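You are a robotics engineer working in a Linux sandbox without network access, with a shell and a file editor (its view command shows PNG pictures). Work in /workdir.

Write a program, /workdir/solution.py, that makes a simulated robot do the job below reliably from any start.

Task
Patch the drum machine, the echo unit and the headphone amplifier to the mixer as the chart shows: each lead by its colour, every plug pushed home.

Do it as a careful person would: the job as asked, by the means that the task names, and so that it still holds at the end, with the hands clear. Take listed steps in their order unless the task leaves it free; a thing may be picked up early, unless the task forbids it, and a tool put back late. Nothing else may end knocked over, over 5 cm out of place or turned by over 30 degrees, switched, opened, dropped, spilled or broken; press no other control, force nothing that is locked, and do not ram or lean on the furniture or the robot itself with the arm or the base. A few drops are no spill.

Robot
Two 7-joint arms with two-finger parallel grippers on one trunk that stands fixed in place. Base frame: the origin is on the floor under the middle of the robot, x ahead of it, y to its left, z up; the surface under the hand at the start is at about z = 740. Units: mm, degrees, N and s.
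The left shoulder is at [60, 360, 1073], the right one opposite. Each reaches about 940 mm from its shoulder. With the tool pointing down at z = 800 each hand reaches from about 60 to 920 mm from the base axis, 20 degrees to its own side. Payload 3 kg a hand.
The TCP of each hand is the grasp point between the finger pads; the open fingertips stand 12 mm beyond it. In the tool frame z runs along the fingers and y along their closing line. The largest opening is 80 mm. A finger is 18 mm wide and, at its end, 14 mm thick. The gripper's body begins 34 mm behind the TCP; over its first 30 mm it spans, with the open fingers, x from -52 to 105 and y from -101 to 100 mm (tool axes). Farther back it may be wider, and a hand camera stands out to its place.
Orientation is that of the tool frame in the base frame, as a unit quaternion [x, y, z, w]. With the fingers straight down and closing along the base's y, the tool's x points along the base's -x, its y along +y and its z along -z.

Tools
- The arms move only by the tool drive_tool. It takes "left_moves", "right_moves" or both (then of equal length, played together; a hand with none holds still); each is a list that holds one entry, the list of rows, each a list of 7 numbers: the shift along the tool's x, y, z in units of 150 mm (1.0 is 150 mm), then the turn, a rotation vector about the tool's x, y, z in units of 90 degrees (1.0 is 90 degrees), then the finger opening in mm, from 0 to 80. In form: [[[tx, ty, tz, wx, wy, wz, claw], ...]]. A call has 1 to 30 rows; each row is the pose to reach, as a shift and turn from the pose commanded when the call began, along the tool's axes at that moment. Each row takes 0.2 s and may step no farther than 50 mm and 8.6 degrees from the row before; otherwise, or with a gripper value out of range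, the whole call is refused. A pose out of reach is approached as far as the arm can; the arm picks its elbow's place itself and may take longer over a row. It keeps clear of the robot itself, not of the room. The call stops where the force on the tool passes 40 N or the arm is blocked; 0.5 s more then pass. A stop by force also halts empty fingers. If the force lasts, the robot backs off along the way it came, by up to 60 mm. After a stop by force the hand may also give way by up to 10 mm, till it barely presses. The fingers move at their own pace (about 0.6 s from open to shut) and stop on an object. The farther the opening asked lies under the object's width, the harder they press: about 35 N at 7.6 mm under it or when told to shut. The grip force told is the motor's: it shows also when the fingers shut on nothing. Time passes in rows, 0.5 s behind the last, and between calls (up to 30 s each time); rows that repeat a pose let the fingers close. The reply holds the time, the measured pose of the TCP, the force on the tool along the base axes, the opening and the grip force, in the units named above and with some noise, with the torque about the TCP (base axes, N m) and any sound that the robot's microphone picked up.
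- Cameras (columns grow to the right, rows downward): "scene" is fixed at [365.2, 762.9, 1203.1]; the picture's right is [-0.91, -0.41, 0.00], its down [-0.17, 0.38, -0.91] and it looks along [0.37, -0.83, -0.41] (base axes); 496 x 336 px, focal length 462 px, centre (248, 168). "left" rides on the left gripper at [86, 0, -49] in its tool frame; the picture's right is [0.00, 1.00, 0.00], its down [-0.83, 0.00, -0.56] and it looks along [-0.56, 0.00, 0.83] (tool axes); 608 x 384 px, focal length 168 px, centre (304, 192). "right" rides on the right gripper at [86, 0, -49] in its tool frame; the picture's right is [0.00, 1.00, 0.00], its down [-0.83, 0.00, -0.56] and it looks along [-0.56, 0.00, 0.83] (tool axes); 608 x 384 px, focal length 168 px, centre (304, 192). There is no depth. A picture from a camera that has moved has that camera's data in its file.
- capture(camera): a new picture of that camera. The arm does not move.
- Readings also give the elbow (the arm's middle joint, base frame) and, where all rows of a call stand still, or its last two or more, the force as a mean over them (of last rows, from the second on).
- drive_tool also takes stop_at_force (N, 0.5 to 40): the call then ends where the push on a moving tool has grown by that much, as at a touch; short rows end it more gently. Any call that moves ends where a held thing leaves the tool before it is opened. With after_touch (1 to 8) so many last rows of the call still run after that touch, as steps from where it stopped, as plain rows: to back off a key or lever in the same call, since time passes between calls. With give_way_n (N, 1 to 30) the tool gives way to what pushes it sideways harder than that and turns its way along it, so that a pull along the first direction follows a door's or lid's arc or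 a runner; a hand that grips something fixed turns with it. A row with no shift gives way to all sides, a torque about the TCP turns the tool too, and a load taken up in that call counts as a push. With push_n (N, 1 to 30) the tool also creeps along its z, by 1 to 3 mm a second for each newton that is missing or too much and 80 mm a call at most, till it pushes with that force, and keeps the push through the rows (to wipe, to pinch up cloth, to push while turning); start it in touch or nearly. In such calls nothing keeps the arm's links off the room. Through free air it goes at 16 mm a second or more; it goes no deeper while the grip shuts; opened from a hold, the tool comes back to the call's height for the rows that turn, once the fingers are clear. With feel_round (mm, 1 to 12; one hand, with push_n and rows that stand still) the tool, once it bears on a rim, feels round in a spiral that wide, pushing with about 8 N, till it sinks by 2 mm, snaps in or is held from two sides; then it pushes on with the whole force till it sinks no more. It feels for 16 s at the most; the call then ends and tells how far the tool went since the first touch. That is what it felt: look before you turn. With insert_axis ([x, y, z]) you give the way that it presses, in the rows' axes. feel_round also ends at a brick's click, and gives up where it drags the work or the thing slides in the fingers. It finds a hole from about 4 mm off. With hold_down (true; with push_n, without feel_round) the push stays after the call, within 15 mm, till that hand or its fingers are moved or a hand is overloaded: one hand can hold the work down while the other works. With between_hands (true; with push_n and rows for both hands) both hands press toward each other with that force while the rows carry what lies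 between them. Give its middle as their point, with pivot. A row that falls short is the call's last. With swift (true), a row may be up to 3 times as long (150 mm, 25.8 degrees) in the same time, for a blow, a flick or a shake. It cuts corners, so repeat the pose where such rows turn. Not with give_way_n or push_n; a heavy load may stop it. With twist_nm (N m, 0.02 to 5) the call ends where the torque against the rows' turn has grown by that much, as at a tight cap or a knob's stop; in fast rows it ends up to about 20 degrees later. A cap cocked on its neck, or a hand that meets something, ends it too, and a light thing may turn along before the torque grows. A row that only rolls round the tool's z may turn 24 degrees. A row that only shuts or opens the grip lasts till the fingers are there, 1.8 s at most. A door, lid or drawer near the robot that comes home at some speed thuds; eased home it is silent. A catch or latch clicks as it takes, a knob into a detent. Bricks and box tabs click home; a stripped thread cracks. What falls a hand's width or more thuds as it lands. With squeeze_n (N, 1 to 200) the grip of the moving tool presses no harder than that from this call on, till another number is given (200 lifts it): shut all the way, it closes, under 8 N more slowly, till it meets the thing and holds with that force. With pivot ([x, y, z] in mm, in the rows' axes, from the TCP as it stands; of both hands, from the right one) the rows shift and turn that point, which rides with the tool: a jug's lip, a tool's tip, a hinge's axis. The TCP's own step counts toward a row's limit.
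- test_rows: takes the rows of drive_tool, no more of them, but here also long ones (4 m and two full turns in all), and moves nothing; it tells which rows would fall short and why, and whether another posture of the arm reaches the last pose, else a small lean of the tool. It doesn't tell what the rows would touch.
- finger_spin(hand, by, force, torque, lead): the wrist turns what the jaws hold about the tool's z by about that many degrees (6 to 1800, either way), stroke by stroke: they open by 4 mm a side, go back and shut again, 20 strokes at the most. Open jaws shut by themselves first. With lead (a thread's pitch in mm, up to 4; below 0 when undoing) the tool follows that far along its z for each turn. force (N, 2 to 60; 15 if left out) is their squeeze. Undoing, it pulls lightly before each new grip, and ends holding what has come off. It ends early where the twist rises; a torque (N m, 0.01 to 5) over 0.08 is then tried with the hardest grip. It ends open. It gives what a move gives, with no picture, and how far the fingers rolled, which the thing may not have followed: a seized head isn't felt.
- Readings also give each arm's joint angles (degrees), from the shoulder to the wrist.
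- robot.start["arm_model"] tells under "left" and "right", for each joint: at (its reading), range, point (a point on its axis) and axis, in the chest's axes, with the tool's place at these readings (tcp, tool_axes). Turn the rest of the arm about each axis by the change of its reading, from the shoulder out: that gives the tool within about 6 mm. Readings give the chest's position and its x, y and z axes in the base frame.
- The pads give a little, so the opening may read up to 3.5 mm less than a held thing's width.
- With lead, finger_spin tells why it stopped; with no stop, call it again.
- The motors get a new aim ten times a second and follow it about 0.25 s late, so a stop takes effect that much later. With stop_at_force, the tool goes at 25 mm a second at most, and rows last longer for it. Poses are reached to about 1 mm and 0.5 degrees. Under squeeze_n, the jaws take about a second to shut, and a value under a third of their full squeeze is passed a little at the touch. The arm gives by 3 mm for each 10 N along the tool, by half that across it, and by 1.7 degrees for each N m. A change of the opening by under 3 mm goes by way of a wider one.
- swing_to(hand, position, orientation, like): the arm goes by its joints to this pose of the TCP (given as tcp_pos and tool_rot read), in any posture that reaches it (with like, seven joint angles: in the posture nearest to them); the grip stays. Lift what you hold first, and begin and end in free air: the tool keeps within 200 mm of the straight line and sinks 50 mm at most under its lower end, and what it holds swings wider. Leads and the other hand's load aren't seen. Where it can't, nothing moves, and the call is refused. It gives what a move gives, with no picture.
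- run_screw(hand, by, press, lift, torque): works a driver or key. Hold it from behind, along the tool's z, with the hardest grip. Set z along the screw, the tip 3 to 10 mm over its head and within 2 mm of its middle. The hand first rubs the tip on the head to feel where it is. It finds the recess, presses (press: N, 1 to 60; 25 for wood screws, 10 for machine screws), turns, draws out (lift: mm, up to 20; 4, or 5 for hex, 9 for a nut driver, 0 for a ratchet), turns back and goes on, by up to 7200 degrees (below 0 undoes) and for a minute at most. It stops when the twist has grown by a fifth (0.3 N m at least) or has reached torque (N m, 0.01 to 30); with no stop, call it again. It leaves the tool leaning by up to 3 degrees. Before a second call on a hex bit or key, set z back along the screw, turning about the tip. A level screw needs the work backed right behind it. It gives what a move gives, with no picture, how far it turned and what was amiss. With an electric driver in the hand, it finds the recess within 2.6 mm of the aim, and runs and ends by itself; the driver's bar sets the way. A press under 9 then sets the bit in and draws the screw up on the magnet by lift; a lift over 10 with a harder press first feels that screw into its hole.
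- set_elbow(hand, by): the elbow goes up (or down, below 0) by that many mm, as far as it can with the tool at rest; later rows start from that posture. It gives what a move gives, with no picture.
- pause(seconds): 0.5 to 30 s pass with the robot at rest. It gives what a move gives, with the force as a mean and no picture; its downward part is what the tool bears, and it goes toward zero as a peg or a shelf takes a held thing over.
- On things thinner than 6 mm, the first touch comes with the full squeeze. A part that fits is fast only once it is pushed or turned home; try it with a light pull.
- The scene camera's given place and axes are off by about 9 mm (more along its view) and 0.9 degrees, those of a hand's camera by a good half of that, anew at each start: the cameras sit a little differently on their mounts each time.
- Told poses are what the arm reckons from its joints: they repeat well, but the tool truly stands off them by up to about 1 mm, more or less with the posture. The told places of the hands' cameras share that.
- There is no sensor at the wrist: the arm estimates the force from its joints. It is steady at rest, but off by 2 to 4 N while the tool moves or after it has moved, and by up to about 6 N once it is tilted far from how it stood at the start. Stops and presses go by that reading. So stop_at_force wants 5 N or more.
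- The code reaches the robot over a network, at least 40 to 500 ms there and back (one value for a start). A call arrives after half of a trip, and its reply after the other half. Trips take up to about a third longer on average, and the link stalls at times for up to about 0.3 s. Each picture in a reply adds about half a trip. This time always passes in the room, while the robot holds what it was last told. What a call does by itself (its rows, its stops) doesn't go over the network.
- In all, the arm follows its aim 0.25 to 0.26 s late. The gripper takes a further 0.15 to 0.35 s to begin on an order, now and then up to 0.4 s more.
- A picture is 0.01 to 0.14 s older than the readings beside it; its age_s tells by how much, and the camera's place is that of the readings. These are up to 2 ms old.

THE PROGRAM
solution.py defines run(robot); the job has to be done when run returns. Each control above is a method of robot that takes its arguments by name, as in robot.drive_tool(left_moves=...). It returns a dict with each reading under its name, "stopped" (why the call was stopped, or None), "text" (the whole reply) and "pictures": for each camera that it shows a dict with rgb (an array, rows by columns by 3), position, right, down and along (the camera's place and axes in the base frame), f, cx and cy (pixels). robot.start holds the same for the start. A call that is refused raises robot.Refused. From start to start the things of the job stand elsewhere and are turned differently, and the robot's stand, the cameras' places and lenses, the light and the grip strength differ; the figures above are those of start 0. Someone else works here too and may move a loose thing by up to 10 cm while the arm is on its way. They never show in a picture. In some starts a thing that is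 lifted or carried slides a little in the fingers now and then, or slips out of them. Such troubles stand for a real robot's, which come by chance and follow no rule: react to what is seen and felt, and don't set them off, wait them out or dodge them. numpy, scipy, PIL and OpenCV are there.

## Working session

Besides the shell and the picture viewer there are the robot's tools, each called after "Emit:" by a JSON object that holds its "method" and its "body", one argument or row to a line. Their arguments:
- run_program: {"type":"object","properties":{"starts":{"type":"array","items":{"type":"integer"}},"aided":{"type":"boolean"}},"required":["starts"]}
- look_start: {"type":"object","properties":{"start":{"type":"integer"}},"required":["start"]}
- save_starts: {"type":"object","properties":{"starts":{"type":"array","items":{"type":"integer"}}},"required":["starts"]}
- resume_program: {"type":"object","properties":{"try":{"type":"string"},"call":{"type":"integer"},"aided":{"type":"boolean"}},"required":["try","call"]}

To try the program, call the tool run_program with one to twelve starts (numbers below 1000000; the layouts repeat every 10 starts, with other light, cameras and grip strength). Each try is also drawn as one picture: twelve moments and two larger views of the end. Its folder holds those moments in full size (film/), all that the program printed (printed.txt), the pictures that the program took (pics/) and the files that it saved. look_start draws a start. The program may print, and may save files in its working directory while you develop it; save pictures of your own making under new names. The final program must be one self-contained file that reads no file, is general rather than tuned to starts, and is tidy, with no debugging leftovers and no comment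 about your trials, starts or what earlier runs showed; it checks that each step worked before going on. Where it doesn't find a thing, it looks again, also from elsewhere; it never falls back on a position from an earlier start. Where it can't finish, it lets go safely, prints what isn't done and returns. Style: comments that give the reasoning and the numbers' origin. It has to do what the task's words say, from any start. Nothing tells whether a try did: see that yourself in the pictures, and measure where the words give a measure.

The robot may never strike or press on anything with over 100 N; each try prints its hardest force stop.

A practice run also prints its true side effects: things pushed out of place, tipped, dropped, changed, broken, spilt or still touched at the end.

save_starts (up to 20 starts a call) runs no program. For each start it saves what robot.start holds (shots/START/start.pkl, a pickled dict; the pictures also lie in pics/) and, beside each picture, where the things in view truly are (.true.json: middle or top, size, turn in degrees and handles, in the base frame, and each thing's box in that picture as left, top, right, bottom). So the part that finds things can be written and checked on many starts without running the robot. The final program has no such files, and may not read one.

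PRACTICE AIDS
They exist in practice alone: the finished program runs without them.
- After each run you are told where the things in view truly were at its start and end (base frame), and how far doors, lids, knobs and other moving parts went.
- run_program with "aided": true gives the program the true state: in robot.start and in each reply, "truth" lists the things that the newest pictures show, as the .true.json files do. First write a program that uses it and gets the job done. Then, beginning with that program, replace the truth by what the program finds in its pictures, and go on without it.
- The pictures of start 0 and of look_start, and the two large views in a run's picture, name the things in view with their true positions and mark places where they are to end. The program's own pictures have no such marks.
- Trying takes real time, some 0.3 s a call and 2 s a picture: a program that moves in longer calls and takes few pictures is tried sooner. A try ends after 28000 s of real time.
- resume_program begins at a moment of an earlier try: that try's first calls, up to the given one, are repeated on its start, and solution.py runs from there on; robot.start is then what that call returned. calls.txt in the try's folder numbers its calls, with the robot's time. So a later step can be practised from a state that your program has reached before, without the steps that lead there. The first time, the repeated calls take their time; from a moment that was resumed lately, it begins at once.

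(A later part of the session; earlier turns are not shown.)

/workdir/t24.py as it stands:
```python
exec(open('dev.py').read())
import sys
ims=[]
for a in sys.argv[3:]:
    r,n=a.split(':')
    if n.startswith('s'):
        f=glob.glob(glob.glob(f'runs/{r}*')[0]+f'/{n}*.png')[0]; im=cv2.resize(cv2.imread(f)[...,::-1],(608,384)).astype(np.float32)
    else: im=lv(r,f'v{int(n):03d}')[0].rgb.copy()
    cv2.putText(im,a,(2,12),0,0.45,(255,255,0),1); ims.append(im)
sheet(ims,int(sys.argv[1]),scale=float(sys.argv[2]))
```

View /workdir/v/a.png

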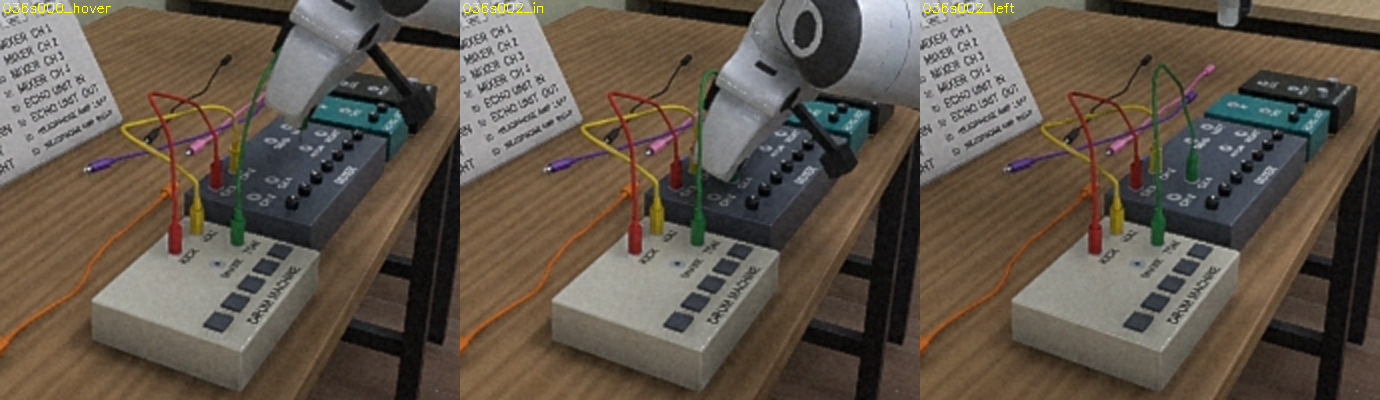

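```bash
cd /workdir && cut -c1-420 sim1.txt; awk '/== red KICK/{c++} c==1' runs/034_start39/log.txt | cut -c1-170 | head -40; python t24.py 3 0.8 034_start39:49 034_start39:50 034_start39:51 034_start39:52 034_start39:53 034_start39:55
```

```text
0 | 4 | fetch black r [ 898. -395.] c2.3->[ 861. -394.]
1 | 5 | fetch green l [862. 219.] c0.4->[825. 220.]
2 | 5
3 | 6 | fetch green l [884. 286.] c1.4->[859. 335.]
4 | 1 | fetch black r [ 897. -490.] c2.3->[ 860. -490.]
5 | 7 | (before yellow) | fetch green r [852. -37.] c1.4->[ 802. -169.] | fetch yellow r [850. -57.] c1.4->[ 808. -192.] | fetch yellow r [ 808. -192.] c0.7->[ 766. -326.] | fetch yellow r [ 766. -326.] c0.8->[ 760. -465.] | fetch yellow r [ 843. -140.] c0.8->[804.  -7.] | !!!! yellow no plan | (before red) | fetch green l [908. 150.] c4.8->[858. 269.]
6 | 4 | fetch black r [ 889. -351.] c1.6->[ 864. -400.]
7 | 9 | fetch black r [ 884. -488.] c1.6->[ 860. -511.]
8 | 9 | fetch black r [ 892. -510.] c1.8->[ 866. -532.]
9 | 3 | (before pink) | fetch black r [ 905. -410.] c2.0->[ 855. -407.]
10 | 3 | fetch black r [ 889. -412.] c1.2->[ 863. -434.]
11 | 4
12 | 0 | fetch red l [644. 244.] c0.6->[656. 269.] | fetch green l [917. 286.] c3.1->[868. 333.] | fetch black r [ 886. -505.] c1.6->[ 849. -504.]
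13 | 5 | fetch green l [900. 242.] c1.7->[874. 263.] | (before pink) | fetch black r [ 904. -554.] c4.5->[ 783. -505.]
14 | 9 | fetch yellow l [862. 232.] c0.5->[826. 233.]
15 | 5 | fetch black r [ 899. -514.] c3.1->[ 862. -513.]
16 | 5
17 | 0 | fetch green l [898. 303.] c1.4->[849. 352.] | (before blue) | fetch black r [ 912. -449.] c2.8->[ 863. -472.]
18 | 3
19 | 8 | fetch green l [919. 360.] c3.1->[858. 359.] | fetch black r [ 887. -507.] c3.3->[ 861. -532.]
20 | 6 | fetch black r [ 884. -509.] c2.3->[ 860. -532.]
21 | 4 | fetch green l [890. 373.] c1.4->[864. 394.] | fetch black r [ 882. -378.] c1.5->[ 858. -403.]
22 | 8 | fetch black r [ 857. -457.] c0.7->[ 844. -481.]
23 | 1 | fetch black r [ 871. -540.] c1.2->[ 846. -561.]
24 | 1
25 | 7 | fetch black r [ 881. -590.] c3.1->[ 844. -589.]
26 | 0 | fetch black r [ 893. -536.] c3.7->[ 831. -537.]
27 | 4 | fetch black r [ 886. -360.] c1.2->[ 849. -361.]
28 | 8
29 | 3
30 | 9 | (before yellow) | fetch green r [891. -64.] c5.3->[ 825. -142.] | (before yellow) | fetch green r [ 825. -142.] c0.1->[ 779. -274.] | (before yellow) | fetch green r [ 779. -274.] c0.0->[ 599. -226.] | (before pink) | fetch black r [ 867. -586.] c1.6->[ 830. -607.]
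31 | 9 | (before blue) | fetch black r [ 902. -559.] c3.1->[ 817. -533.]
32 | 1 | fetch yellow l [910. 268.] c3.1->[848. 267.] | fetch black r [ 893. -506.] c3.1->[ 844. -506.]
33 | 4
34 | 7 | fetch green l [878. 305.] c1.2->[865. 330.] | fetch black r [ 882. -572.] c1.9->[ 846. -571.]
35 | 0 | (before pink) | fetch black r [ 904. -516.] c2.8->[ 855. -515.]
36 | 1 | (before yellow) | fetch green l [850.  13.] c4.5->[788. -67.] | fetch green l [930. 238.] c5.5->[868. 286.]
37 | 7 | fetch yellow l [904. 185.] c4.2->[771. 138.] | fetch green l [863. 194.] c0.8->[839. 219.]
38 | 7
39 | 7 | fetch green l [838. 191.] c0.0->[826. 216.] | (before blue) | fetch black r [ 894. -568.] c1.6->[ 856. -565.]
== red KICK wide=False t=267 c=139 v=40
  plugs [733.3 303.  746. ] b91 z0.00 s0.97; [733.9 -30.4 746. ] b-90 z0.00 s0.93; plans 0.5 [733.3 303.  753.5] [ 0. -0.  0. 91.]; t=282 c=147
  note spares (1.5,) [732.9 302.8 746. ] 0.9633202573955826 (np.float64(0.018595041322314047), array([732.9, 302.8, 753.5]), 22.0)
  note run up 0.0 [ 60.1 -82.8   0. ]
  note width 11.2
  plugs [ 721.8   58.3 1082.9] b-48 z-1.00 s0.88; plans t=358 c=179
  [v049_r_caught t=368 c=185 w=2.4 F=[1.0, 2.4, 0.1] M=[-0.07, -0.06, 0.03] q3=24.1]
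  aim left ('drum machine', 'KICK') [679.   77.  785.4]
  push [ 0.4  0.3 14.7] [0.3, 0.6, 1.8] stop  t=388 c=197
  push [ 4.8 -0.   6.8] [-0.4, 1.3, -0.4] stop  t=397 c=198
  push [ 4.9 -0.   6.7] [0.4, 0.8, 0.6] stop  t=399 c=199
  push [6.  0.1 9.2] [-0.6, 0.4, -0.3] stop  t=406 c=203
  aim left ('drum machine', 'KICK') [679.5  76.9 785.4]
  track drum machine [5.6 0.9 0.  2.1]
  push [-0.5 -0.6 19.3] [-1.2, -0.1, 0.6] stop  t=420 c=213
  push [ 4.7  2.3 29.2] [0.8, 1.1, 0.0]   t=437 c=214
  aim left ('drum machine', 'KICK') [685.7  79.5 785.4]
  push [ 6.   0.2 19.3] [-0.9, 0.6, -0.1] stop  t=451 c=224
  push [11.1 -2.8 29.2] [0.1, 0.0, 0.5]   t=468 c=225
  aim left ('drum machine', 'KICK') [685.5  79.6 785.4]
  push [-5.3 -1.  18.7] [1.0, 0.7, 0.5] stop  t=481 c=235
  push [-3.  -5.8 28.4] [-0.4, 1.0, -1.3]   t=498 c=236
red lead: the red plug did not go into KICK
  [v058_l_trouble t=500 c=237 w=11.2 F=[0.7, -0.3, -2.0] M=[-0.01, -0.09, 0.02] q3=-0.8]
  [v059_r_trouble t=500 c=237 w=2.0 F=[0.1, 1.3, -0.1] M=[-0.18, -0.05, 0.02] q3=3.0]
  ! thud 503.1 241
  swing right [-14.   19.6  -0.2  98.1  -0.2  62.2 -14.3] None
  lay_down left red
  swing left [-13.7  19.7  -0.5  98.    0.2  62.3 -14.4] None
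```

View /workdir/v/a.png

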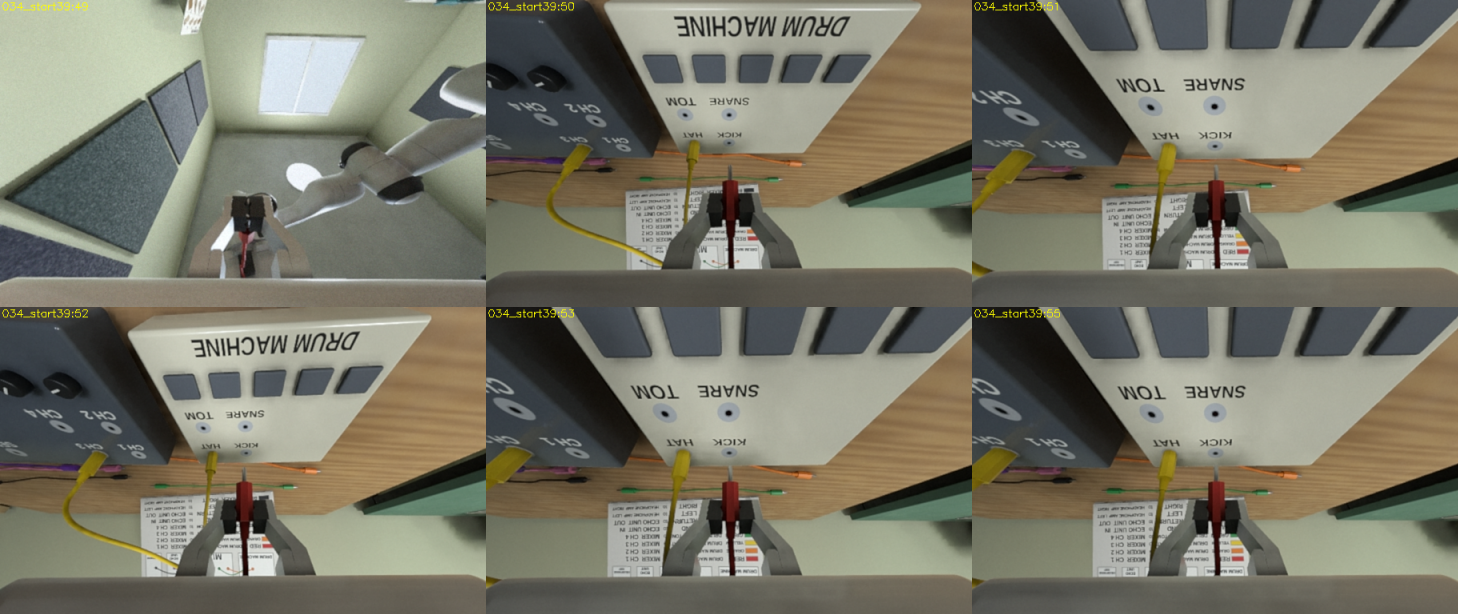

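```bash
cd /workdir; ls; wc -l src/*.py; cat build.sh; cat src/a_base.py
```

```text
__pycache__
a.txt
b.txt
build.sh
cal.pkl
cal0.pkl
cal0.py
crop.py
dev.py
ed.py
exp.py
ik.py
kin.py
lib0.py
mk2.py
mkres.py
mont.py
pics
plugs.pkl
runs
seg.py
shots
sim1.txt
solution.py
src
src_v1
src_v2
src_v3
src_v4
src_v5
src_v6
start0
sv.py
t1.py
t10.py
t11.py
t12.py
t13.py
t14.py
t15.py
t16.py
t17.py
t18.py
t19.py
t2.py
t20.py
t21.py
t22.py
t23.py
t24.py
t25.py
t26.py
t27.py
t28.py
t29.py
t3.py
t30.py
t31.py
t32.py
t33.py
t34.py
t35.py
t36.py
t37.py
t38.py
t39.py
t4.py
t40.py
t41.py
t42.py
t43.py
t44.py
t45.py
t46.py
t47.py
t48.py
t5.py
t50.py
t51.py
t52.py
t53.py
t54.py
t55.py
t56.py
t6.py
t7.py
t8.py
t9.py
tools.py
tr.py
v
z_dev.py
   94 src/a_base.py
  183 src/b_boxes.py
  268 src/c_leads.py
  120 src/d_room.py
  193 src/e_arms.py
  199 src/f_grasp.py
  735 src/g_job.py
 1792 total
#!/bin/bash
cd /workdir
if [ "$1" = dev ]; then cat src/*.py z_dev.py exp.py > solution.py; else cat src/*.py | grep -v 'self\.mark(' > solution.py; fi
python -m py_compile solution.py && wc -l solution.py
"""Patch the drum machine, the echo unit and the headphone amplifier to the mixer."""
import copy
import itertools

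import cv2
import numpy as np
from scipy import ndimage
from scipy.optimize import least_squares, minimize
from scipy.spatial.transform import Rotation

UP = np.array([0.0, 0.0, 1.0])
HANDS = ("left", "right")
SIDE = {"left": 1.0, "right": -1.0}
OTHER = {"left": "right", "right": "left"}
DESK = 740.0


class Trouble(Exception):
    """A step did not work; the caller looks afresh and tries again."""


# ---------------------------------------------------------------- geometry

def unit(v):
    v = np.asarray(v, float)
    return v / np.maximum(np.linalg.norm(v, axis=-1, keepdims=True), 1e-9)


def turn(axis, degrees):
    return Rotation.from_rotvec(unit(axis) * np.radians(degrees)).as_matrix()


def heading(degrees):
    return np.array([np.cos(np.radians(degrees)), np.sin(np.radians(degrees)), 0.0])


def bearing(v):
    return np.degrees(np.arctan2(v[1], v[0]))


def tool(yaw, pitch=0.0, roll=0.0):
    """Tool axes. All zero: fingers down, camera on the robot's side. Pitch above 0 raises the camera."""
    return turn(UP, yaw) @ np.diag([-1.0, 1.0, -1.0]) @ turn([0, 1, 0], pitch) @ turn([1, 0, 0], roll)


def grid(*axes):
    return np.stack(np.meshgrid(*axes, indexing="ij"), -1)


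class View:
    """A picture with its camera's place, corrected by the camera's measured mounting error."""

    def __init__(self, picture, hand, tcp, axes, opening, mount):
        self.rgb = np.asarray(picture["rgb"], np.float32)
        self.grey = self.rgb.mean(2)
        self.f, self.centre = picture["f"], np.array([picture["cx"], picture["cy"]], float)
        self.told_eye = np.array(picture["position"], float)
        self.told_axes = np.column_stack([picture["right"], picture["down"], picture["along"]]).astype(float)
        self.hand, self.tcp, self.tool, self.opening = hand, tcp, axes, opening
        self.white = np.ones(3, np.float32)
        self.remount(mount)

    def remount(self, mount):
        """mount: shift (mm) and turn (degrees) of the camera along its own axes."""
        self.cache = {}
        self.eye = self.told_eye + self.told_axes @ mount[:3]
        self.axes = self.told_axes @ Rotation.from_rotvec(mount[3:], degrees=True).as_matrix()

    def project(self, points):
        """Pixel places (the first pixel's middle is 0); far outside for what lies behind the camera."""
        q = (np.asarray(points, float) - self.eye) @ self.axes
        uv = self.centre - 0.5 + self.f * q[..., :2] / np.maximum(q[..., 2:], 1.0)
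        return np.where(q[..., 2:] > 1.0, uv, -999.0)

    def ray(self, uv):
        xy = (np.asarray(uv, float) + 0.5 - self.centre) / self.f
        return unit(np.concatenate([xy, np.ones_like(xy[..., :1])], -1) @ self.axes.T)

    def on_level(self, uv, z):
        d = self.ray(uv)
        return self.eye + d * ((z - self.eye[2]) / np.minimum(d[..., 2], -1e-3))[..., None]

    def sample(self, image, points, outside=0.0):
        """The image's values where these points of the room show."""
        uv = np.clip(self.project(points), -999, 9999).astype(np.float32)
        count = uv[..., 0].size
        flat = np.pad(uv.reshape(-1, 2), ((0, -count % 256), (0, 0))).reshape(-1, 256, 2)
        out = cv2.remap(image, flat, None, cv2.INTER_LINEAR, borderValue=(outside,) * 4)
        return out.reshape((-1,) + image.shape[2:])[:count].reshape(uv.shape[:-1] + image.shape[2:])

    def sees(self, points, margin=4):
        uv = self.project(points)
        size = np.array(self.rgb.shape[1::-1])
        return np.all((uv > margin) & (uv < size - 1 - margin), -1)
```

```bash
cd /workdir; cat src/g_job.py
```

```text
# ---------------------------------------------------------------- the job

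# The chart, back row of jacks first: the hand leans over the front row to reach it.
PATCH = {
    "yellow": (("drum machine", "HAT"), ("mixer", "CH 3")),
    "red": (("drum machine", "KICK"), ("mixer", "CH 1")),
    "green": (("drum machine", "TOM"), ("mixer", "CH 4")),
    "orange": (("drum machine", "SNARE"), ("mixer", "CH 2")),
    "blue": (("echo unit", "IN"), ("mixer", "SEND")),
    "pink": (("headphone amp", "LEFT"), ("mixer", "LEFT")),
    "purple": (("echo unit", "OUT"), ("mixer", "RETURN")),
    "black": (("headphone amp", "RIGHT"), ("mixer", "RIGHT")),
}

# Poses (x, y, z, yaw, pitch, roll) for the left and the right hand that show the desk from many sides.
SURVEY = [
    ((680, 260, 900, 0, 15, 0), (680, -240, 900, 0, 15, 0)),
    ((690, 90, 900, 0, 15, 0), (690, -420, 900, 0, 15, 0)),
    ((790, 240, 900, 0, 0, 0), (790, -260, 900, 0, 0, 0)),
    ((720, 150, 880, -80, 10, 0), (720, -330, 880, 80, 10, 0)),
    ((700, 230, 920, 60, 10, -15), (700, -300, 920, -60, 10, 15)),
    ((640, 150, 860, 0, -15, 0), (640, -300, 860, 0, -15, 0)),
    ((740, 30, 930, 0, 0, 0), (740, -450, 930, 0, 0, 0)),
    ((740, 350, 930, 0, 0, 0), (740, -130, 930, 0, 0, 0)),
]
CRUISE = DESK + 240.0  # over the loops of plugged leads
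LEAN = 22.0            # of the hand as it plugs in: the cable passes the palm, the camera clears the knobs
HOLD = 20.0            # from the barrel's face back to the TCP: the fingertips end 5.5 mm over the panel
TIP_UP = 12.0          # of a plug that is handed over
LEAD = 338.0           # from barrel to barrel
HANDING = -102.0       # where a handed plug's pin points, for the left hand: across the desk, a little to the front


def from_behind(axis, camera):
    """Tool axes that hold a plug as for plugging in, with the camera to the given side of it."""
    camera = unit(camera - axis * (camera @ axis))
    return np.column_stack([camera, np.cross(axis, camera), axis]) @ turn([0, 1, 0], -LEAN)


def across(axis, toward):
    """Tool axes that pinch a pin from the side, slanting 10 degrees to its barrel, with the camera on the pin's side."""
    toward = unit(toward - axis * (toward @ axis))
    return np.column_stack([axis, np.cross(toward, axis), toward]) @ turn([0, 1, 0], -10)


def on_barrel(width):
    """The pads give a little: the 12 mm barrel reads 11, a pin or a cable 2.5."""
    return 9.3 < width < 12.8


class Job:
    def __init__(self, robot):
        self.arms = Arms(robot)
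        self.room = None
        self.missed = {colour: [] for colour in PATCH}        # colour: kinds of grip and places where they failed
        self.ready = set()                                    # leads that were seen to lie handily for their turn
        self.offsets = {hand: np.zeros(3) for hand in HANDS}  # hand: TCP from the hole when the pin is in it

    # ------------------------------------------------------------ getting about

    def route(self, hand, tcp, axes, height=CRUISE):
        """Up, across and down."""
        here, now = self.arms.pose(hand)
        corners = [within_reach(hand, [*here[:2], max(here[2], height)], now),
                   within_reach(hand, [*tcp[:2], max(tcp[2], height)], axes)]
        return corners + [(np.array(tcp, float), axes)]

    def travel(self, hand, tcp, axes, height=CRUISE):
        self.arms.follow({hand: self.route(hand, tcp, axes, height)})

    def park(self, *hands):
        """Out to the side. The elbow creeps round from move to move, and is put back on top here."""
        places = {hand: np.array([690.0, 520 * SIDE[hand], 1030.0]) for hand in hands}
        self.arms.follow({hand: self.route(hand, places[hand], tool(0)) for hand in hands})
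        for hand in hands:
            if abs(self.arms.joints(hand)[2]) > 10:
                self.arms.swing(hand, places[hand], tool(0), like=[-14, 20, 0, 105, 0, 55, -14])

    # ------------------------------------------------------------ looking

    def survey(self, shift):
        views = []
        for poses in SURVEY:
            self.arms.follow({hand: [within_reach(hand, np.add(p[:3], shift), tool(*p[3:]))]
                              for hand, p in zip(HANDS, poses)})
            views += [self.arms.look(hand) for hand in HANDS]
        boxes = find_boxes(views[:4] + views[10:])
        if len(boxes) < len(PANELS):
            raise Trouble("not all four boxes were found")
        self.arms.mounts, self.arms.whites, boxes = calibrate(views, boxes)
        for view in views:
            view.white = self.arms.whites[view.hand]
        chart = find_chart([views[i] for i in (2, 3, 4, 5, 12, 15)], boxes)
        if chart is None:
            raise Trouble("the chart was not found")
        self.room = Room(boxes, chart, find_desk_edge([views[i] for i in (0, 1, 2, 3, 10, 11)], boxes))

    def scan(self, hand, places):
        """Look down at the desk from these places of the TCP."""
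        views = []
        self.arms.opening[hand] = 80.0
        for place in places:
            self.travel(hand, *within_reach(hand, place, tool(0)), place[2] if views else CRUISE)
            views.append(self.arms.look(hand))
        return views

    def loose_plugs(self, views, colour, low, high):
        """Without the plugs that are in, the chart's print, and dark things beyond the desk or a lead's length."""
        room = self.room

        def possible(points):
            fine = (room.chart.distance(points) > 8) & room.on_desk(points, 10)
            for key, plugged in room.plugged.items():
                gap = np.linalg.norm(points - room.jack(key) - BARREL * UP, axis=-1)
                fine &= (gap > 22) & ((gap < LEAD - 30) | (plugged != colour))
            if colour == "black":
                # Shadows and the edges of dark casings pass for it.
                fine &= (np.min([box.distance(points) for box in room.boxes.values()], 0) > 14) & (points[..., 2] < LYING + 25)
            return fine
        # One that stands pin down is in a jack, even where none is expected.
        return [plug for plug in find_plugs(views, room.boxes, colour, low, high, possible) if plug.axis[2] > -0.85]

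    def search(self, hand, colour, jack, wide):
        """The loose plugs of a colour and the views that show them: first where the lead is likely to lie."""
        side, edge = SIDE[hand], self.room.edge
        places = [(790, jack[1] + side * out, DESK + 180) for out in (270, 160, 30, -110)]
        views, ys = self.scan(hand, places), [place[1] for place in places]
        plugs = self.loose_plugs(views, colour, (edge, min(ys) - 130, LYING), (980, max(ys) + 130, LYING + 20))
        if wide or not plugs:
            ys = jack[1] + side * np.array([-200, -70, 60, 190, 320])
            views += self.scan(hand, [(660, y, CRUISE) for y in ys] + [(780, y, CRUISE) for y in ys[::-2]])
            for box in self.room.boxes.values():
                self.room.track(box, [v for v in views if np.linalg.norm(v.eye - box.middle) < 300])
            plugs = self.loose_plugs(views, colour, (edge, jack[1] - 450, LYING), (980, jack[1] + 450, DESK + 100))
        if not plugs:
            raise Trouble(f"no loose {colour} plug in sight")
        return plugs, views

    # ------------------------------------------------------------ a lead under a box

    def trapping_box(self, views, colour, plugs):
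        """The box that stands on this lead, its side, and how far from its back the cable goes in; or None."""
        if colour == "black":
            return None  # the shadow along a casing would pass for it
        depths = np.arange(0.0, 90)
        for box, side in itertools.product(self.room.boxes.values(), (-1, 1)):
            # One plug lies beside the box, and its cable heads for it.
            if not any(box.distance(p.middle) < 170 and side * box.local(p.middle)[1] > box.half[1]
                       and box.local(p.middle)[0] < box.half[0] and side * p.axis[1] > 0 for p in plugs):
                continue
            wall = np.array([[box.place(box.half[0] - d, side * (box.half[1] + out)) for d in depths] for out in (4, 6)])
            wall[..., 2] = DESK + 2
            shown = agreed(seen_in(views, self.room.boxes, colour, [colour_maps(v)[colour] for v in views], wall)).mean(0)
            # Short of the foot's middle, 12 mm in, a cable slides out by itself.
            if shown.max() - np.median(shown) > 0.3 and shown.argmax() > 8:
                return box, side, depths[shown.argmax()]
        return None

    def free_lead(self, box, side, depth):
        """One hand tips the box up by a plug that is home in it, while the other sweeps the cable out behind."""
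        arms, hand = self.arms, "left" if side > 0 else "right"
        helper, ahead = OTHER[hand], heading(box.yaw)
        handles = [key for key in self.room.plugged if key[0] == box.name]
        if not handles:
            raise Trouble(f"the {box.name} stands on a lead and has no plug yet to lift it by")
        jack = self.room.jack(max(handles, key=lambda key: box.panel["jacks"][key[1]][0]))
        tips = box.place(box.half[0] - depth - 38, side * (box.half[1] + 20))
        stroke = [finger_pose(tips + way * ahead, tool(box.yaw - 90 * side, -25), DESK - 3) for way in (0, depth + 56)]
        # The sweeping arm turns its elbow outward, or the other arm would keep off from it.
        above = np.array([*stroke[0][0][:2], CRUISE])
        self.travel(hand, above, stroke[0][1])
        arms.swing(hand, above, stroke[0][1], like=[-26, 17, 35, 117, 21, 47, -96])
        self.touch_down(hand, *stroke[0])
        axes, tcp = tool(box.yaw, -LEAN), jack + HOLD * UP
        arms.opening[helper] = 26.0
        self.travel(helper, tcp + 40 * UP - 45 * ahead, axes)
        arms.follow({helper: [(tcp + 8 * UP - 22 * ahead, axes), (tcp, axes)]}, step=8)
        try:
            if not on_barrel(arms.grip(helper, 0)):
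                raise Trouble("the standing plug was missed")
            # The box tips 9 degrees on its front feet, 12 mm in from the edge. The plug has some
            # 8 degrees of play in its jack, so the hand rolls by more to bring the far corner up too.
            feet = box.place(12 - box.half[0], 0, DESK - box.middle[2])
            tip = turn(heading(box.yaw + 90), -9)
            roll = turn(ahead, 13 * side) @ tip
            arms.move(helper, feet + tip @ (jack - feet) + roll @ (HOLD * UP), roll @ axes, step=3)
            self.mark("lifted", *HANDS)
            self.sweep(hand, stroke)
            self.mark("shifted", hand)
        finally:
            if self.holds(helper):
                arms.move(helper, tcp + 2 * UP, axes, step=3)
                arms.feel(helper, -14 * UP, 14)
        self.let_go(helper)
        self.park(helper)
        self.lift_off(hand, ahead)
        self.mark("back", hand)

    # ------------------------------------------------------------ taking a plug from the desk

    def touch_down(self, hand, tcp, axes):
        self.arms.opening[hand] = 0.0
        self.travel(hand, *within_reach(hand, tcp - 24 * axes[:, 2], axes))
        self.arms.feel(hand, tcp - self.arms.pose(hand)[0], 6, step=1.5)

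    def sweep(self, hand, poses):
        """From a touch of the desk along the poses, 1.2 mm over it: the rubber pads stick where they rub."""
        arms = self.arms
        rise = (arms.pose(hand)[0][2] - poses[0][0][2] + 1.2) * UP
        arms.move(hand, poses[0][0] + rise, poses[0][1])
        for tcp, axes in poses[1:]:
            for _ in range(4):
                if not arms.drive({hand: arms.path(hand, [(tcp + rise, axes)], 5)[:30]}, stop_at_force=12)["stopped"]:
                    break
                self.mark("rubbed", hand)
                arms.move(hand, arms.pose(hand)[0] + 1.5 * UP)
                rise += 0.8 * UP

    def lift_off(self, hand, stroke):
        tcp, axes = self.arms.pose(hand)
        self.arms.follow({hand: [within_reach(hand, tcp - 4 * unit(stroke) + up * UP, axes) for up in (10, 60)]}, step=14)

    def rake(self, hand, poses):
        self.touch_down(hand, *poses[0])
        self.sweep(hand, poses)
        self.mark("raked", hand)
        self.lift_off(hand, poses[-1][0] - poses[0][0])

    def other_plugs(self, views, colour, near, reach):
        return [plug for other in PATCH if other != colour and self.open_ends(other) for plug in
                self.loose_plugs(views, other, [*near[:2] - reach, LYING], [*near[:2] + reach, LYING + 5])]

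    def take(self, hand, colour, grasp, grips, clutter, overhead, fussy=False):
        """Look at the plug from close by too, grip its barrel and lift it a little; returns the grasp as it was made."""
        arms = self.arms
        self.missed[colour].append((grips, grasp.plug.middle))
        arms.opening[hand] = grasp.opening
        self.travel(hand, *within_reach(hand, grasp.tcp - 105 * grasp.axes[:, 2], grasp.axes))
        views = [arms.look(hand)]
        arms.move(hand, *within_reach(hand, grasp.tcp - 42 * grasp.axes[:, 2], grasp.axes))
        views.append(arms.look(hand))
        low, high = grasp.plug.middle - [18, 18, 10], grasp.plug.middle + [18, 18, 10]
        plugs = self.loose_plugs(views + overhead, colour, np.maximum(low, [0, -np.inf, LYING]), high)
        if not plugs:
            raise Trouble(f"the {colour} plug is not where it seemed from afar")
        if fussy and covered(views, self.room.boxes, colour, plugs[0]):
            raise Trouble(f"another lead lies across the {colour} plug")
        # Fingertips that stay 4.7 mm up pass over another lead's cable, and still have the barrel's flank.
        spares = (4.7, 1.5) if grips is square_grips and crowded(views, self.room.boxes, colour, plugs[0]) else (1.5,)
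        plan = next(filter(None, (choose_grasp(self.room, hand, plugs[0], grips, clutter, spare) for spare in spares)), None)
        self.mark("note", "spares", spares, plugs[0].middle, plugs[0].score, plan and (plan[0], plan[1].tcp, plan[1].opening))
        if not plan:
            raise Trouble(f"the {colour} plug lies less handily than it seemed from afar")
        grasp = plan[1]
        others = self.other_plugs(views + overhead, colour, plugs[0].middle, np.array([70, 110]))
        start = run_up(self.room, hand, grasp, others)
        self.mark("note", "run up", np.linalg.norm(start - grasp.tcp), *[o.middle - plugs[0].middle for o in others])
        arms.opening[hand] = grasp.opening
        if arms.misses(hand, arms.pose(hand)[0], grasp.axes):
            # A new turn of the hand is made clear of the boxes.
            self.travel(hand, *within_reach(hand, start - 105 * grasp.axes[:, 2], grasp.axes), DESK + 130)
        arms.move(hand, *within_reach(hand, start - 42 * grasp.axes[:, 2], grasp.axes))
        arms.move(hand, start - 14 * grasp.axes[:, 2], grasp.axes, step=12)
        # Sliding in from beyond the pin, a finger shoves a plug that lies too close out of the way.
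        for goal in (start, grasp.tcp) if np.any(start != grasp.tcp) else (start,):
< truncated lines 268-470 >
...      vise, waiting = arms.pose(helper)[0], tool(78 * side, -45)
        # The helper keeps farther from the robot, so that the cable stays behind the first hand.
        arms.follow({hand: [(vise + [-60, 70 * side, 140], axes)], helper: [(vise + [20, -70 * side, 10], waiting)]})
        self.mark("carried", hand, helper)
        for place, helper_height in (([-30, 0, 290], 260), ([-70, 0, 200], 185)):
            arms.follow({hand: [(jack + place, axes)],
                         helper: [within_reach(helper, jack + [25, -205 * side, helper_height], waiting)]})
        self.mark("carried", hand, helper)

    def hand_back(self, hand, colour, held, jack):
        """The helper brings the caught plug over its jack, and the first hand takes it."""
        arms, helper = self.arms, OTHER[hand]
        place, axes = within_reach(helper, jack + [20, 0, 185], arms.pose(helper)[1])
        # The plug's place is best known along the helper's closing line, so the first hand closes across that.
        axis = axes @ held.axis
        behind = from_behind(axis, -np.sign(axes[0, 1]) * axes[:, 1])
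        arms.opening[hand] = 50.0
        arms.move(hand, place - 110 * axis + 60 * behind[:, 0], behind)
        arms.move(helper, place, axes)
        if not self.holds(helper):
            raise Trouble("the plug slipped out")
        tcp, axes = arms.pose(helper)
        plug, outward = Plug(tcp + axes @ held.middle, axis), behind[:, 1] * np.sign(behind[:, 1] @ axes[:, 2])
        arms.move(hand, *within_reach(hand, plug.at(BARREL - HOLD) + 40 * behind[:, 0] - 35 * behind[:, 2], behind))
        # The pin may have slid along the helper's pads. A finger has 27 mm of room toward the helper's palm.
        shift = shift_seen(arms.look(hand), colour, plug, outward)
        self.mark("note", "shift", shift)
        plug.middle += (shift or 0) * outward
        self.retake(hand, plug, behind, 50.0 if shift is None else float(np.clip(2 * (27 + shift), 26, 40)))

    # ------------------------------------------------------------ plugging in

    def aim(self, hand, key, anchor):
        """Bring the plug over its jack, pin down, and find the hole; returns it and the tool's axes.

        Coming down on a patched lead would press it over the jack. So the hand comes down in front of the
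        leads' loops and pushes them back. It crosses them nearer to the lead's other end, at anchor, for slack,
        but comes down 215 mm from there: from that far the cable rises into one arch, and does not sag onto the panel.
        """
        arms, box, jack = self.arms, self.room.boxes[key[0]], self.room.jack(key)
        axes, ahead, top = tool(box.yaw, -LEAN), heading(box.yaw), jack + 0.2 * (anchor - jack) + 200 * UP
        span, low = (jack - anchor) * [1, 1, 0], jack - 70 * ahead + 85 * UP
        far = low + max(215 - np.linalg.norm(span), 0) * unit(span)
        corners = [within_reach(hand, place, axes) for place in (top, top - 70 * ahead, far, low)]
        if arms.pose(hand)[0][0] < jack[0] - 40:
            del corners[0]
        known = False
        for height, yaw in ((50, 0), (60, 14), (60, -14)):
            corners.append(within_reach(hand, jack - 30 * ahead + (HOLD + PIN + height) * UP, tool(box.yaw + yaw, -LEAN)))
            arms.follow({hand: corners}, step=24)
            if not on_barrel(arms.width(hand)) or arms.opening[OTHER[hand]] == 0 and not self.holds(OTHER[hand]):
                raise Trouble("the plug slipped out")
            self.mark("hover", hand)
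            known |= self.room.track(box, [arms.look(hand)], lost=yaw != 0)
            axes, jack, corners = tool(box.yaw + yaw, -LEAN), self.room.jack(key), []
            arms.move(hand, jack + (HOLD + PIN + 22) * UP, axes, step=16)
            hole = centre_jack(arms.look(hand), jack, 9.0)
            if hole is not None:
                box.middle += hole - jack
                return hole, axes
        # A cable hides the hole. The box's other jacks tell where it is; a box with a plug in it has been seen lately.
        if known or any(name == box.name for name, _ in self.room.plugged):
            return jack, axes
        raise Trouble(f"{key[1]} of the {key[0]} is not in sight")

    def push_home(self, hand, hole, axes, off):
        """Lower the pin into the hole and push until the jack snaps, at about 10 N; False if it does not."""
        arms = self.arms

        def short():
            return arms.pose(hand)[0][2] - hole[2] - HOLD

        def snapped(reply):
            self.mark("push", hand, reply=reply, hole=hole)
            return "snap" in str(reply.get("heard"))

        arms.settle(hand, hole + self.offsets[hand] + off + (HOLD + PIN + 9) * UP, axes, 0.4)
        home = snapped(arms.feel(hand, -(short() + 4) * UP, 8))
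        if not home and short() > 5:
            down = list(map(float, -UP @ axes))
            home = snapped(arms.drive({hand: [arms.pose(hand)] * 2}, push_n=16, feel_round=6, insert_axis=down))
            if not home and short() > 7:
                return False
        home = snapped(arms.feel(hand, -(max(short(), 0) + 14) * UP, 16)) or home
        if not home:
            # The fingertips may have met the panel first: take the barrel higher up.
            arms.grip(hand, 18)
            arms.move(hand, arms.pose(hand)[0] + 6 * UP, step=4)
            return on_barrel(arms.grip(hand, 0)) and snapped(arms.feel(hand, -20 * UP, 22))
        # The two arms' small errors put each pin off the TCP in much the same way.
        self.offsets[hand] += np.clip((arms.pose(hand)[0] - hole - self.offsets[hand]) * [1, 1, 0], -2, 2) / 2
        return True

    def let_go(self, hand):
        """Back off a standing plug toward the robot, where its cable is not, and rise."""
        arms = self.arms
        arms.grip(hand, 20)
        tcp, axes = arms.pose(hand)
        arms.move(hand, tcp - 30 * axes[:, 2], step=10)
        arms.follow({hand: [(tcp - 90 * axes[:, 2], axes), within_reach(hand, [tcp[0] - 35, tcp[1], CRUISE], tool(0))]})

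    # ------------------------------------------------------------ lead by lead

    def near_hand(self, colour):
        outer, inner = PATCH[colour]
        return "left" if self.room.jack(outer)[1] > self.room.jack(inner)[1] else "right"

    def open_ends(self, colour):
        return [key for key in PATCH[colour] if key not in self.room.plugged]

    def anchor(self, colour):
        """The jack that holds the lead, or else the first one that it goes to."""
        return self.room.jack(min(PATCH[colour], key=lambda key: key not in self.room.plugged))

    def plug_one(self, colour, wide, fussy):
        """Patch this lead, or clear the way for that. Look far and wide for it, and be fussy about the grasp, if so told."""
        room, hand, ends = self.room, self.near_hand(colour), self.open_ends(colour)
        side, tethered, anchor = SIDE[hand], len(ends) == 1, self.anchor(colour)
        if abs(self.arms.joints(hand)[2]) > 40:
            self.park(hand)
        plugs, views = self.search(hand, colour, anchor, wide)
        trap = not tethered and self.trapping_box(views, colour, plugs)
        if trap:
            return self.free_lead(*trap)
        clutter = clutter_measure(views, room.boxes, colour)
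        plans = [choose_grasp(room, hand, plug, square_grips, clutter) for plug in self.untried(colour, plugs, square_grips)]
        plans = [(cost + 15 * (1 - grasp.plug.score), grasp) for cost, grasp in filter(None, plans)]
        self.mark("plans", plugs=plugs, plans=plans)
        # Under a patched lead the hand may hook it and drag its box along, so that is the last resort.
        in_the_open = [plan for plan in plans if not room.arched(plan[1].tcp)]
        if not in_the_open or fussy and not tethered and not any(handy(room, hand, plug, 5, 6.5) for plug in plugs):
            if self.bring_in(colour, plugs, views, room, must=not in_the_open):
                return None
        if not plans:
            self.missed[colour] = []
            raise Trouble("the plug lies where the hand cannot get at it")
        grasp = min(in_the_open or plans, key=lambda plan: plan[0])[1]
        held = self.take(hand, colour, grasp, square_grips, clutter, views, fussy).held
        # The cable stays behind the boxes until it hangs free.
        x, y, z = self.arms.pose(hand)[0]
        x = max(x, room.back() + 45)
        if tethered:
            place = np.array([min(anchor[0] + 20, 710), np.clip(anchor[1], -300, 300), DESK + 290])
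            self.regrip(hand, held, [(x, y, max(z, DESK + 120)), (x, (y + place[1]) / 2, DESK + 250)], place)
        else:
            self.regrip(hand, held, [(x, y, DESK + up) for up in (120, 370, 570)], np.array([640.0, 180 * side, DESK + 580]))
            # The outer end goes first. The other way round, the cable would curl under the second plug.
            caught = self.catch(hand, colour)
            self.carry(hand, ends[0])
            self.plug_in(hand, colour, ends[0])
            self.hand_back(hand, colour, caught, room.jack(ends[1]))
        self.park(OTHER[hand])
        return self.plug_in(hand, colour, ends[-1])

    def plug_in(self, hand, colour, key):
        # The barrel can sit off only across the pads' width, which lies along the box's depth.
        for off in (0, 0, 6, -6):
            hole, axes = self.aim(hand, key, self.anchor(colour))
            if self.push_home(hand, hole, axes, off * heading(self.room.boxes[key[0]].yaw)):
                self.room.plugged[key] = colour
                self.let_go(hand)
                self.mark("left", hand)
                return
            self.arms.move(hand, self.arms.pose(hand)[0] + 60 * UP, step=10)
        raise Trouble(f"the {colour} plug did not go into {key[1]}")

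    def holds(self, hand):
        return self.arms.opening[hand] == 0 and self.arms.width(hand) > 1.2

    def lay_down(self, hand, colour):
        """Put the held lead on the desk, stretched out as far as it is free."""
        room, side, free = self.room, SIDE[hand], len(self.open_ends(colour)) == 2
        outer, inner = map(room.jack, PATCH[colour])
        if hand != self.near_hand(colour):
            # The helper reaches no farther than the mixer, and stays over its plugs.
            spots, axes = [(room.back() + 55, inner[1] + 40 * side, DESK + 120)], tool(-78 * side, -45)
        else:
            # A free lead is laid from front to back, beyond the ends of the others.
            lane = room.middle + 525 * side
            spots = [(660, lane, DESK + 300), (820, lane, DESK + 48)] if free else [
                (outer[0], outer[1] + 50 * side, CRUISE), (room.back() + 40, outer[1] + 160 * side, DESK + 130),
                (room.back() + 55, outer[1] + 180 * side, DESK + 48)]
            # The hand slants toward its shoulder, to reach that far.
            axes = tool(bearing(shoulder(hand) - spots[-1]), 20)
        spots = [within_reach(hand, spot, axes) for spot in spots]
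        self.arms.skirt(hand, self.route(hand, *spots[0], DESK + 570 if free else CRUISE) + spots[1:])

    def recover(self, colour):
        """Lay down whatever is held, and bring both hands clear."""
        arms = self.arms
        keeper = max((hand for hand in HANDS if self.holds(hand)), key=arms.width, default=None)
        for hand in sorted(HANDS, key=lambda hand: hand == keeper):
            for attempt in range(3):
                try:
                    if hand == keeper and attempt < 2 and self.holds(hand):
                        self.lay_down(hand, colour)
                    if arms.opening[hand] == 0:
                        arms.grip(hand, max(arms.width(hand) + 14, 24))
                    tcp, axes = arms.pose(hand)
                    arms.move(hand, *within_reach(hand, tcp - 70 * axes[:, 2] + 30 * attempt * UP, axes), step=14)
                    self.park(hand)
                    break
                except Trouble as trouble:
                    print(f"The {hand} hand was held up on its way clear: {trouble}")

    def inspect(self):
        """Look at all panels once more: a jack whose hole shows in two pictures has lost its plug."""
        for hand in HANDS:
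            keys = [key for key, colour in self.room.plugged.items() if self.near_hand(colour) == hand]
            ys = [self.room.jack(key)[1] for key in keys]
            views = self.scan(hand, [(660, y, CRUISE) for y in np.linspace(min(ys), max(ys), 4)]) if keys else []
            self.park(hand)
            for key in keys:
                if sum(centre_jack(view, self.room.jack(key), 5.0) is not None for view in views) > 1:
                    print(f"{key[1]} of the {key[0]} is open again")
                    del self.room.plugged[key]

    def patch_all(self, most_steps):
        """A lead that has failed three times waits for the others, which may be what is in its way.
        The lead whose jacks are in front of its own waits with it."""
        column = {colour: PANELS[box]["jacks"][label][1] for colour, (_, (box, label)) in PATCH.items()}
        setbacks, steps, wide, last = dict.fromkeys(column.values(), 0), dict.fromkeys(PATCH, 0), False, None
        while todo := [colour for colour in PATCH if self.open_ends(colour) and steps[colour] < most_steps]:
            colour = min(todo, key=lambda colour: setbacks[column[colour]] // 3)
            steps[colour] += 1
            try:
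                if last and self.near_hand(last) != self.near_hand(colour):
                    self.park(self.near_hand(last))
                if steps[colour] == 1:
                    self.make_ready(colour)
                self.plug_one(colour, wide and colour == last, fussy=steps[colour] < 3)
                wide = False
            except Trouble as trouble:
                print(f"{colour} lead: {trouble}")
                self.mark("trouble", *HANDS)
                self.recover(colour)
                setbacks[column[colour]] += 1
                wide = True
            last = colour


def run(robot):
    job = Job(robot)
    try:
        for shift in ((0, 0, 0), (-25, 45, 25), (-25, -45, 25)):
            try:
                job.survey(shift)
                break
            except Trouble as trouble:
                print(f"Looking over the desk: {trouble}")
        job.park(*HANDS)
        if job.room is None:
            print("Not done: the boxes were not found, so no lead is patched.")
            return
        for most_steps in (9, 5):
            job.patch_all(most_steps)
            job.park(*HANDS)
            job.inspect()
            if not any(map(job.open_ends, PATCH)):
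                print("All eight leads are patched.")
                return
    except Trouble as trouble:
        print(f"The arms were held up: {trouble}")
    for colour in PATCH:
        for box, label in job.open_ends(colour) if job.room else PATCH[colour]:
            print(f"Not done: the {colour} lead is not in {label} of the {box}.")
```

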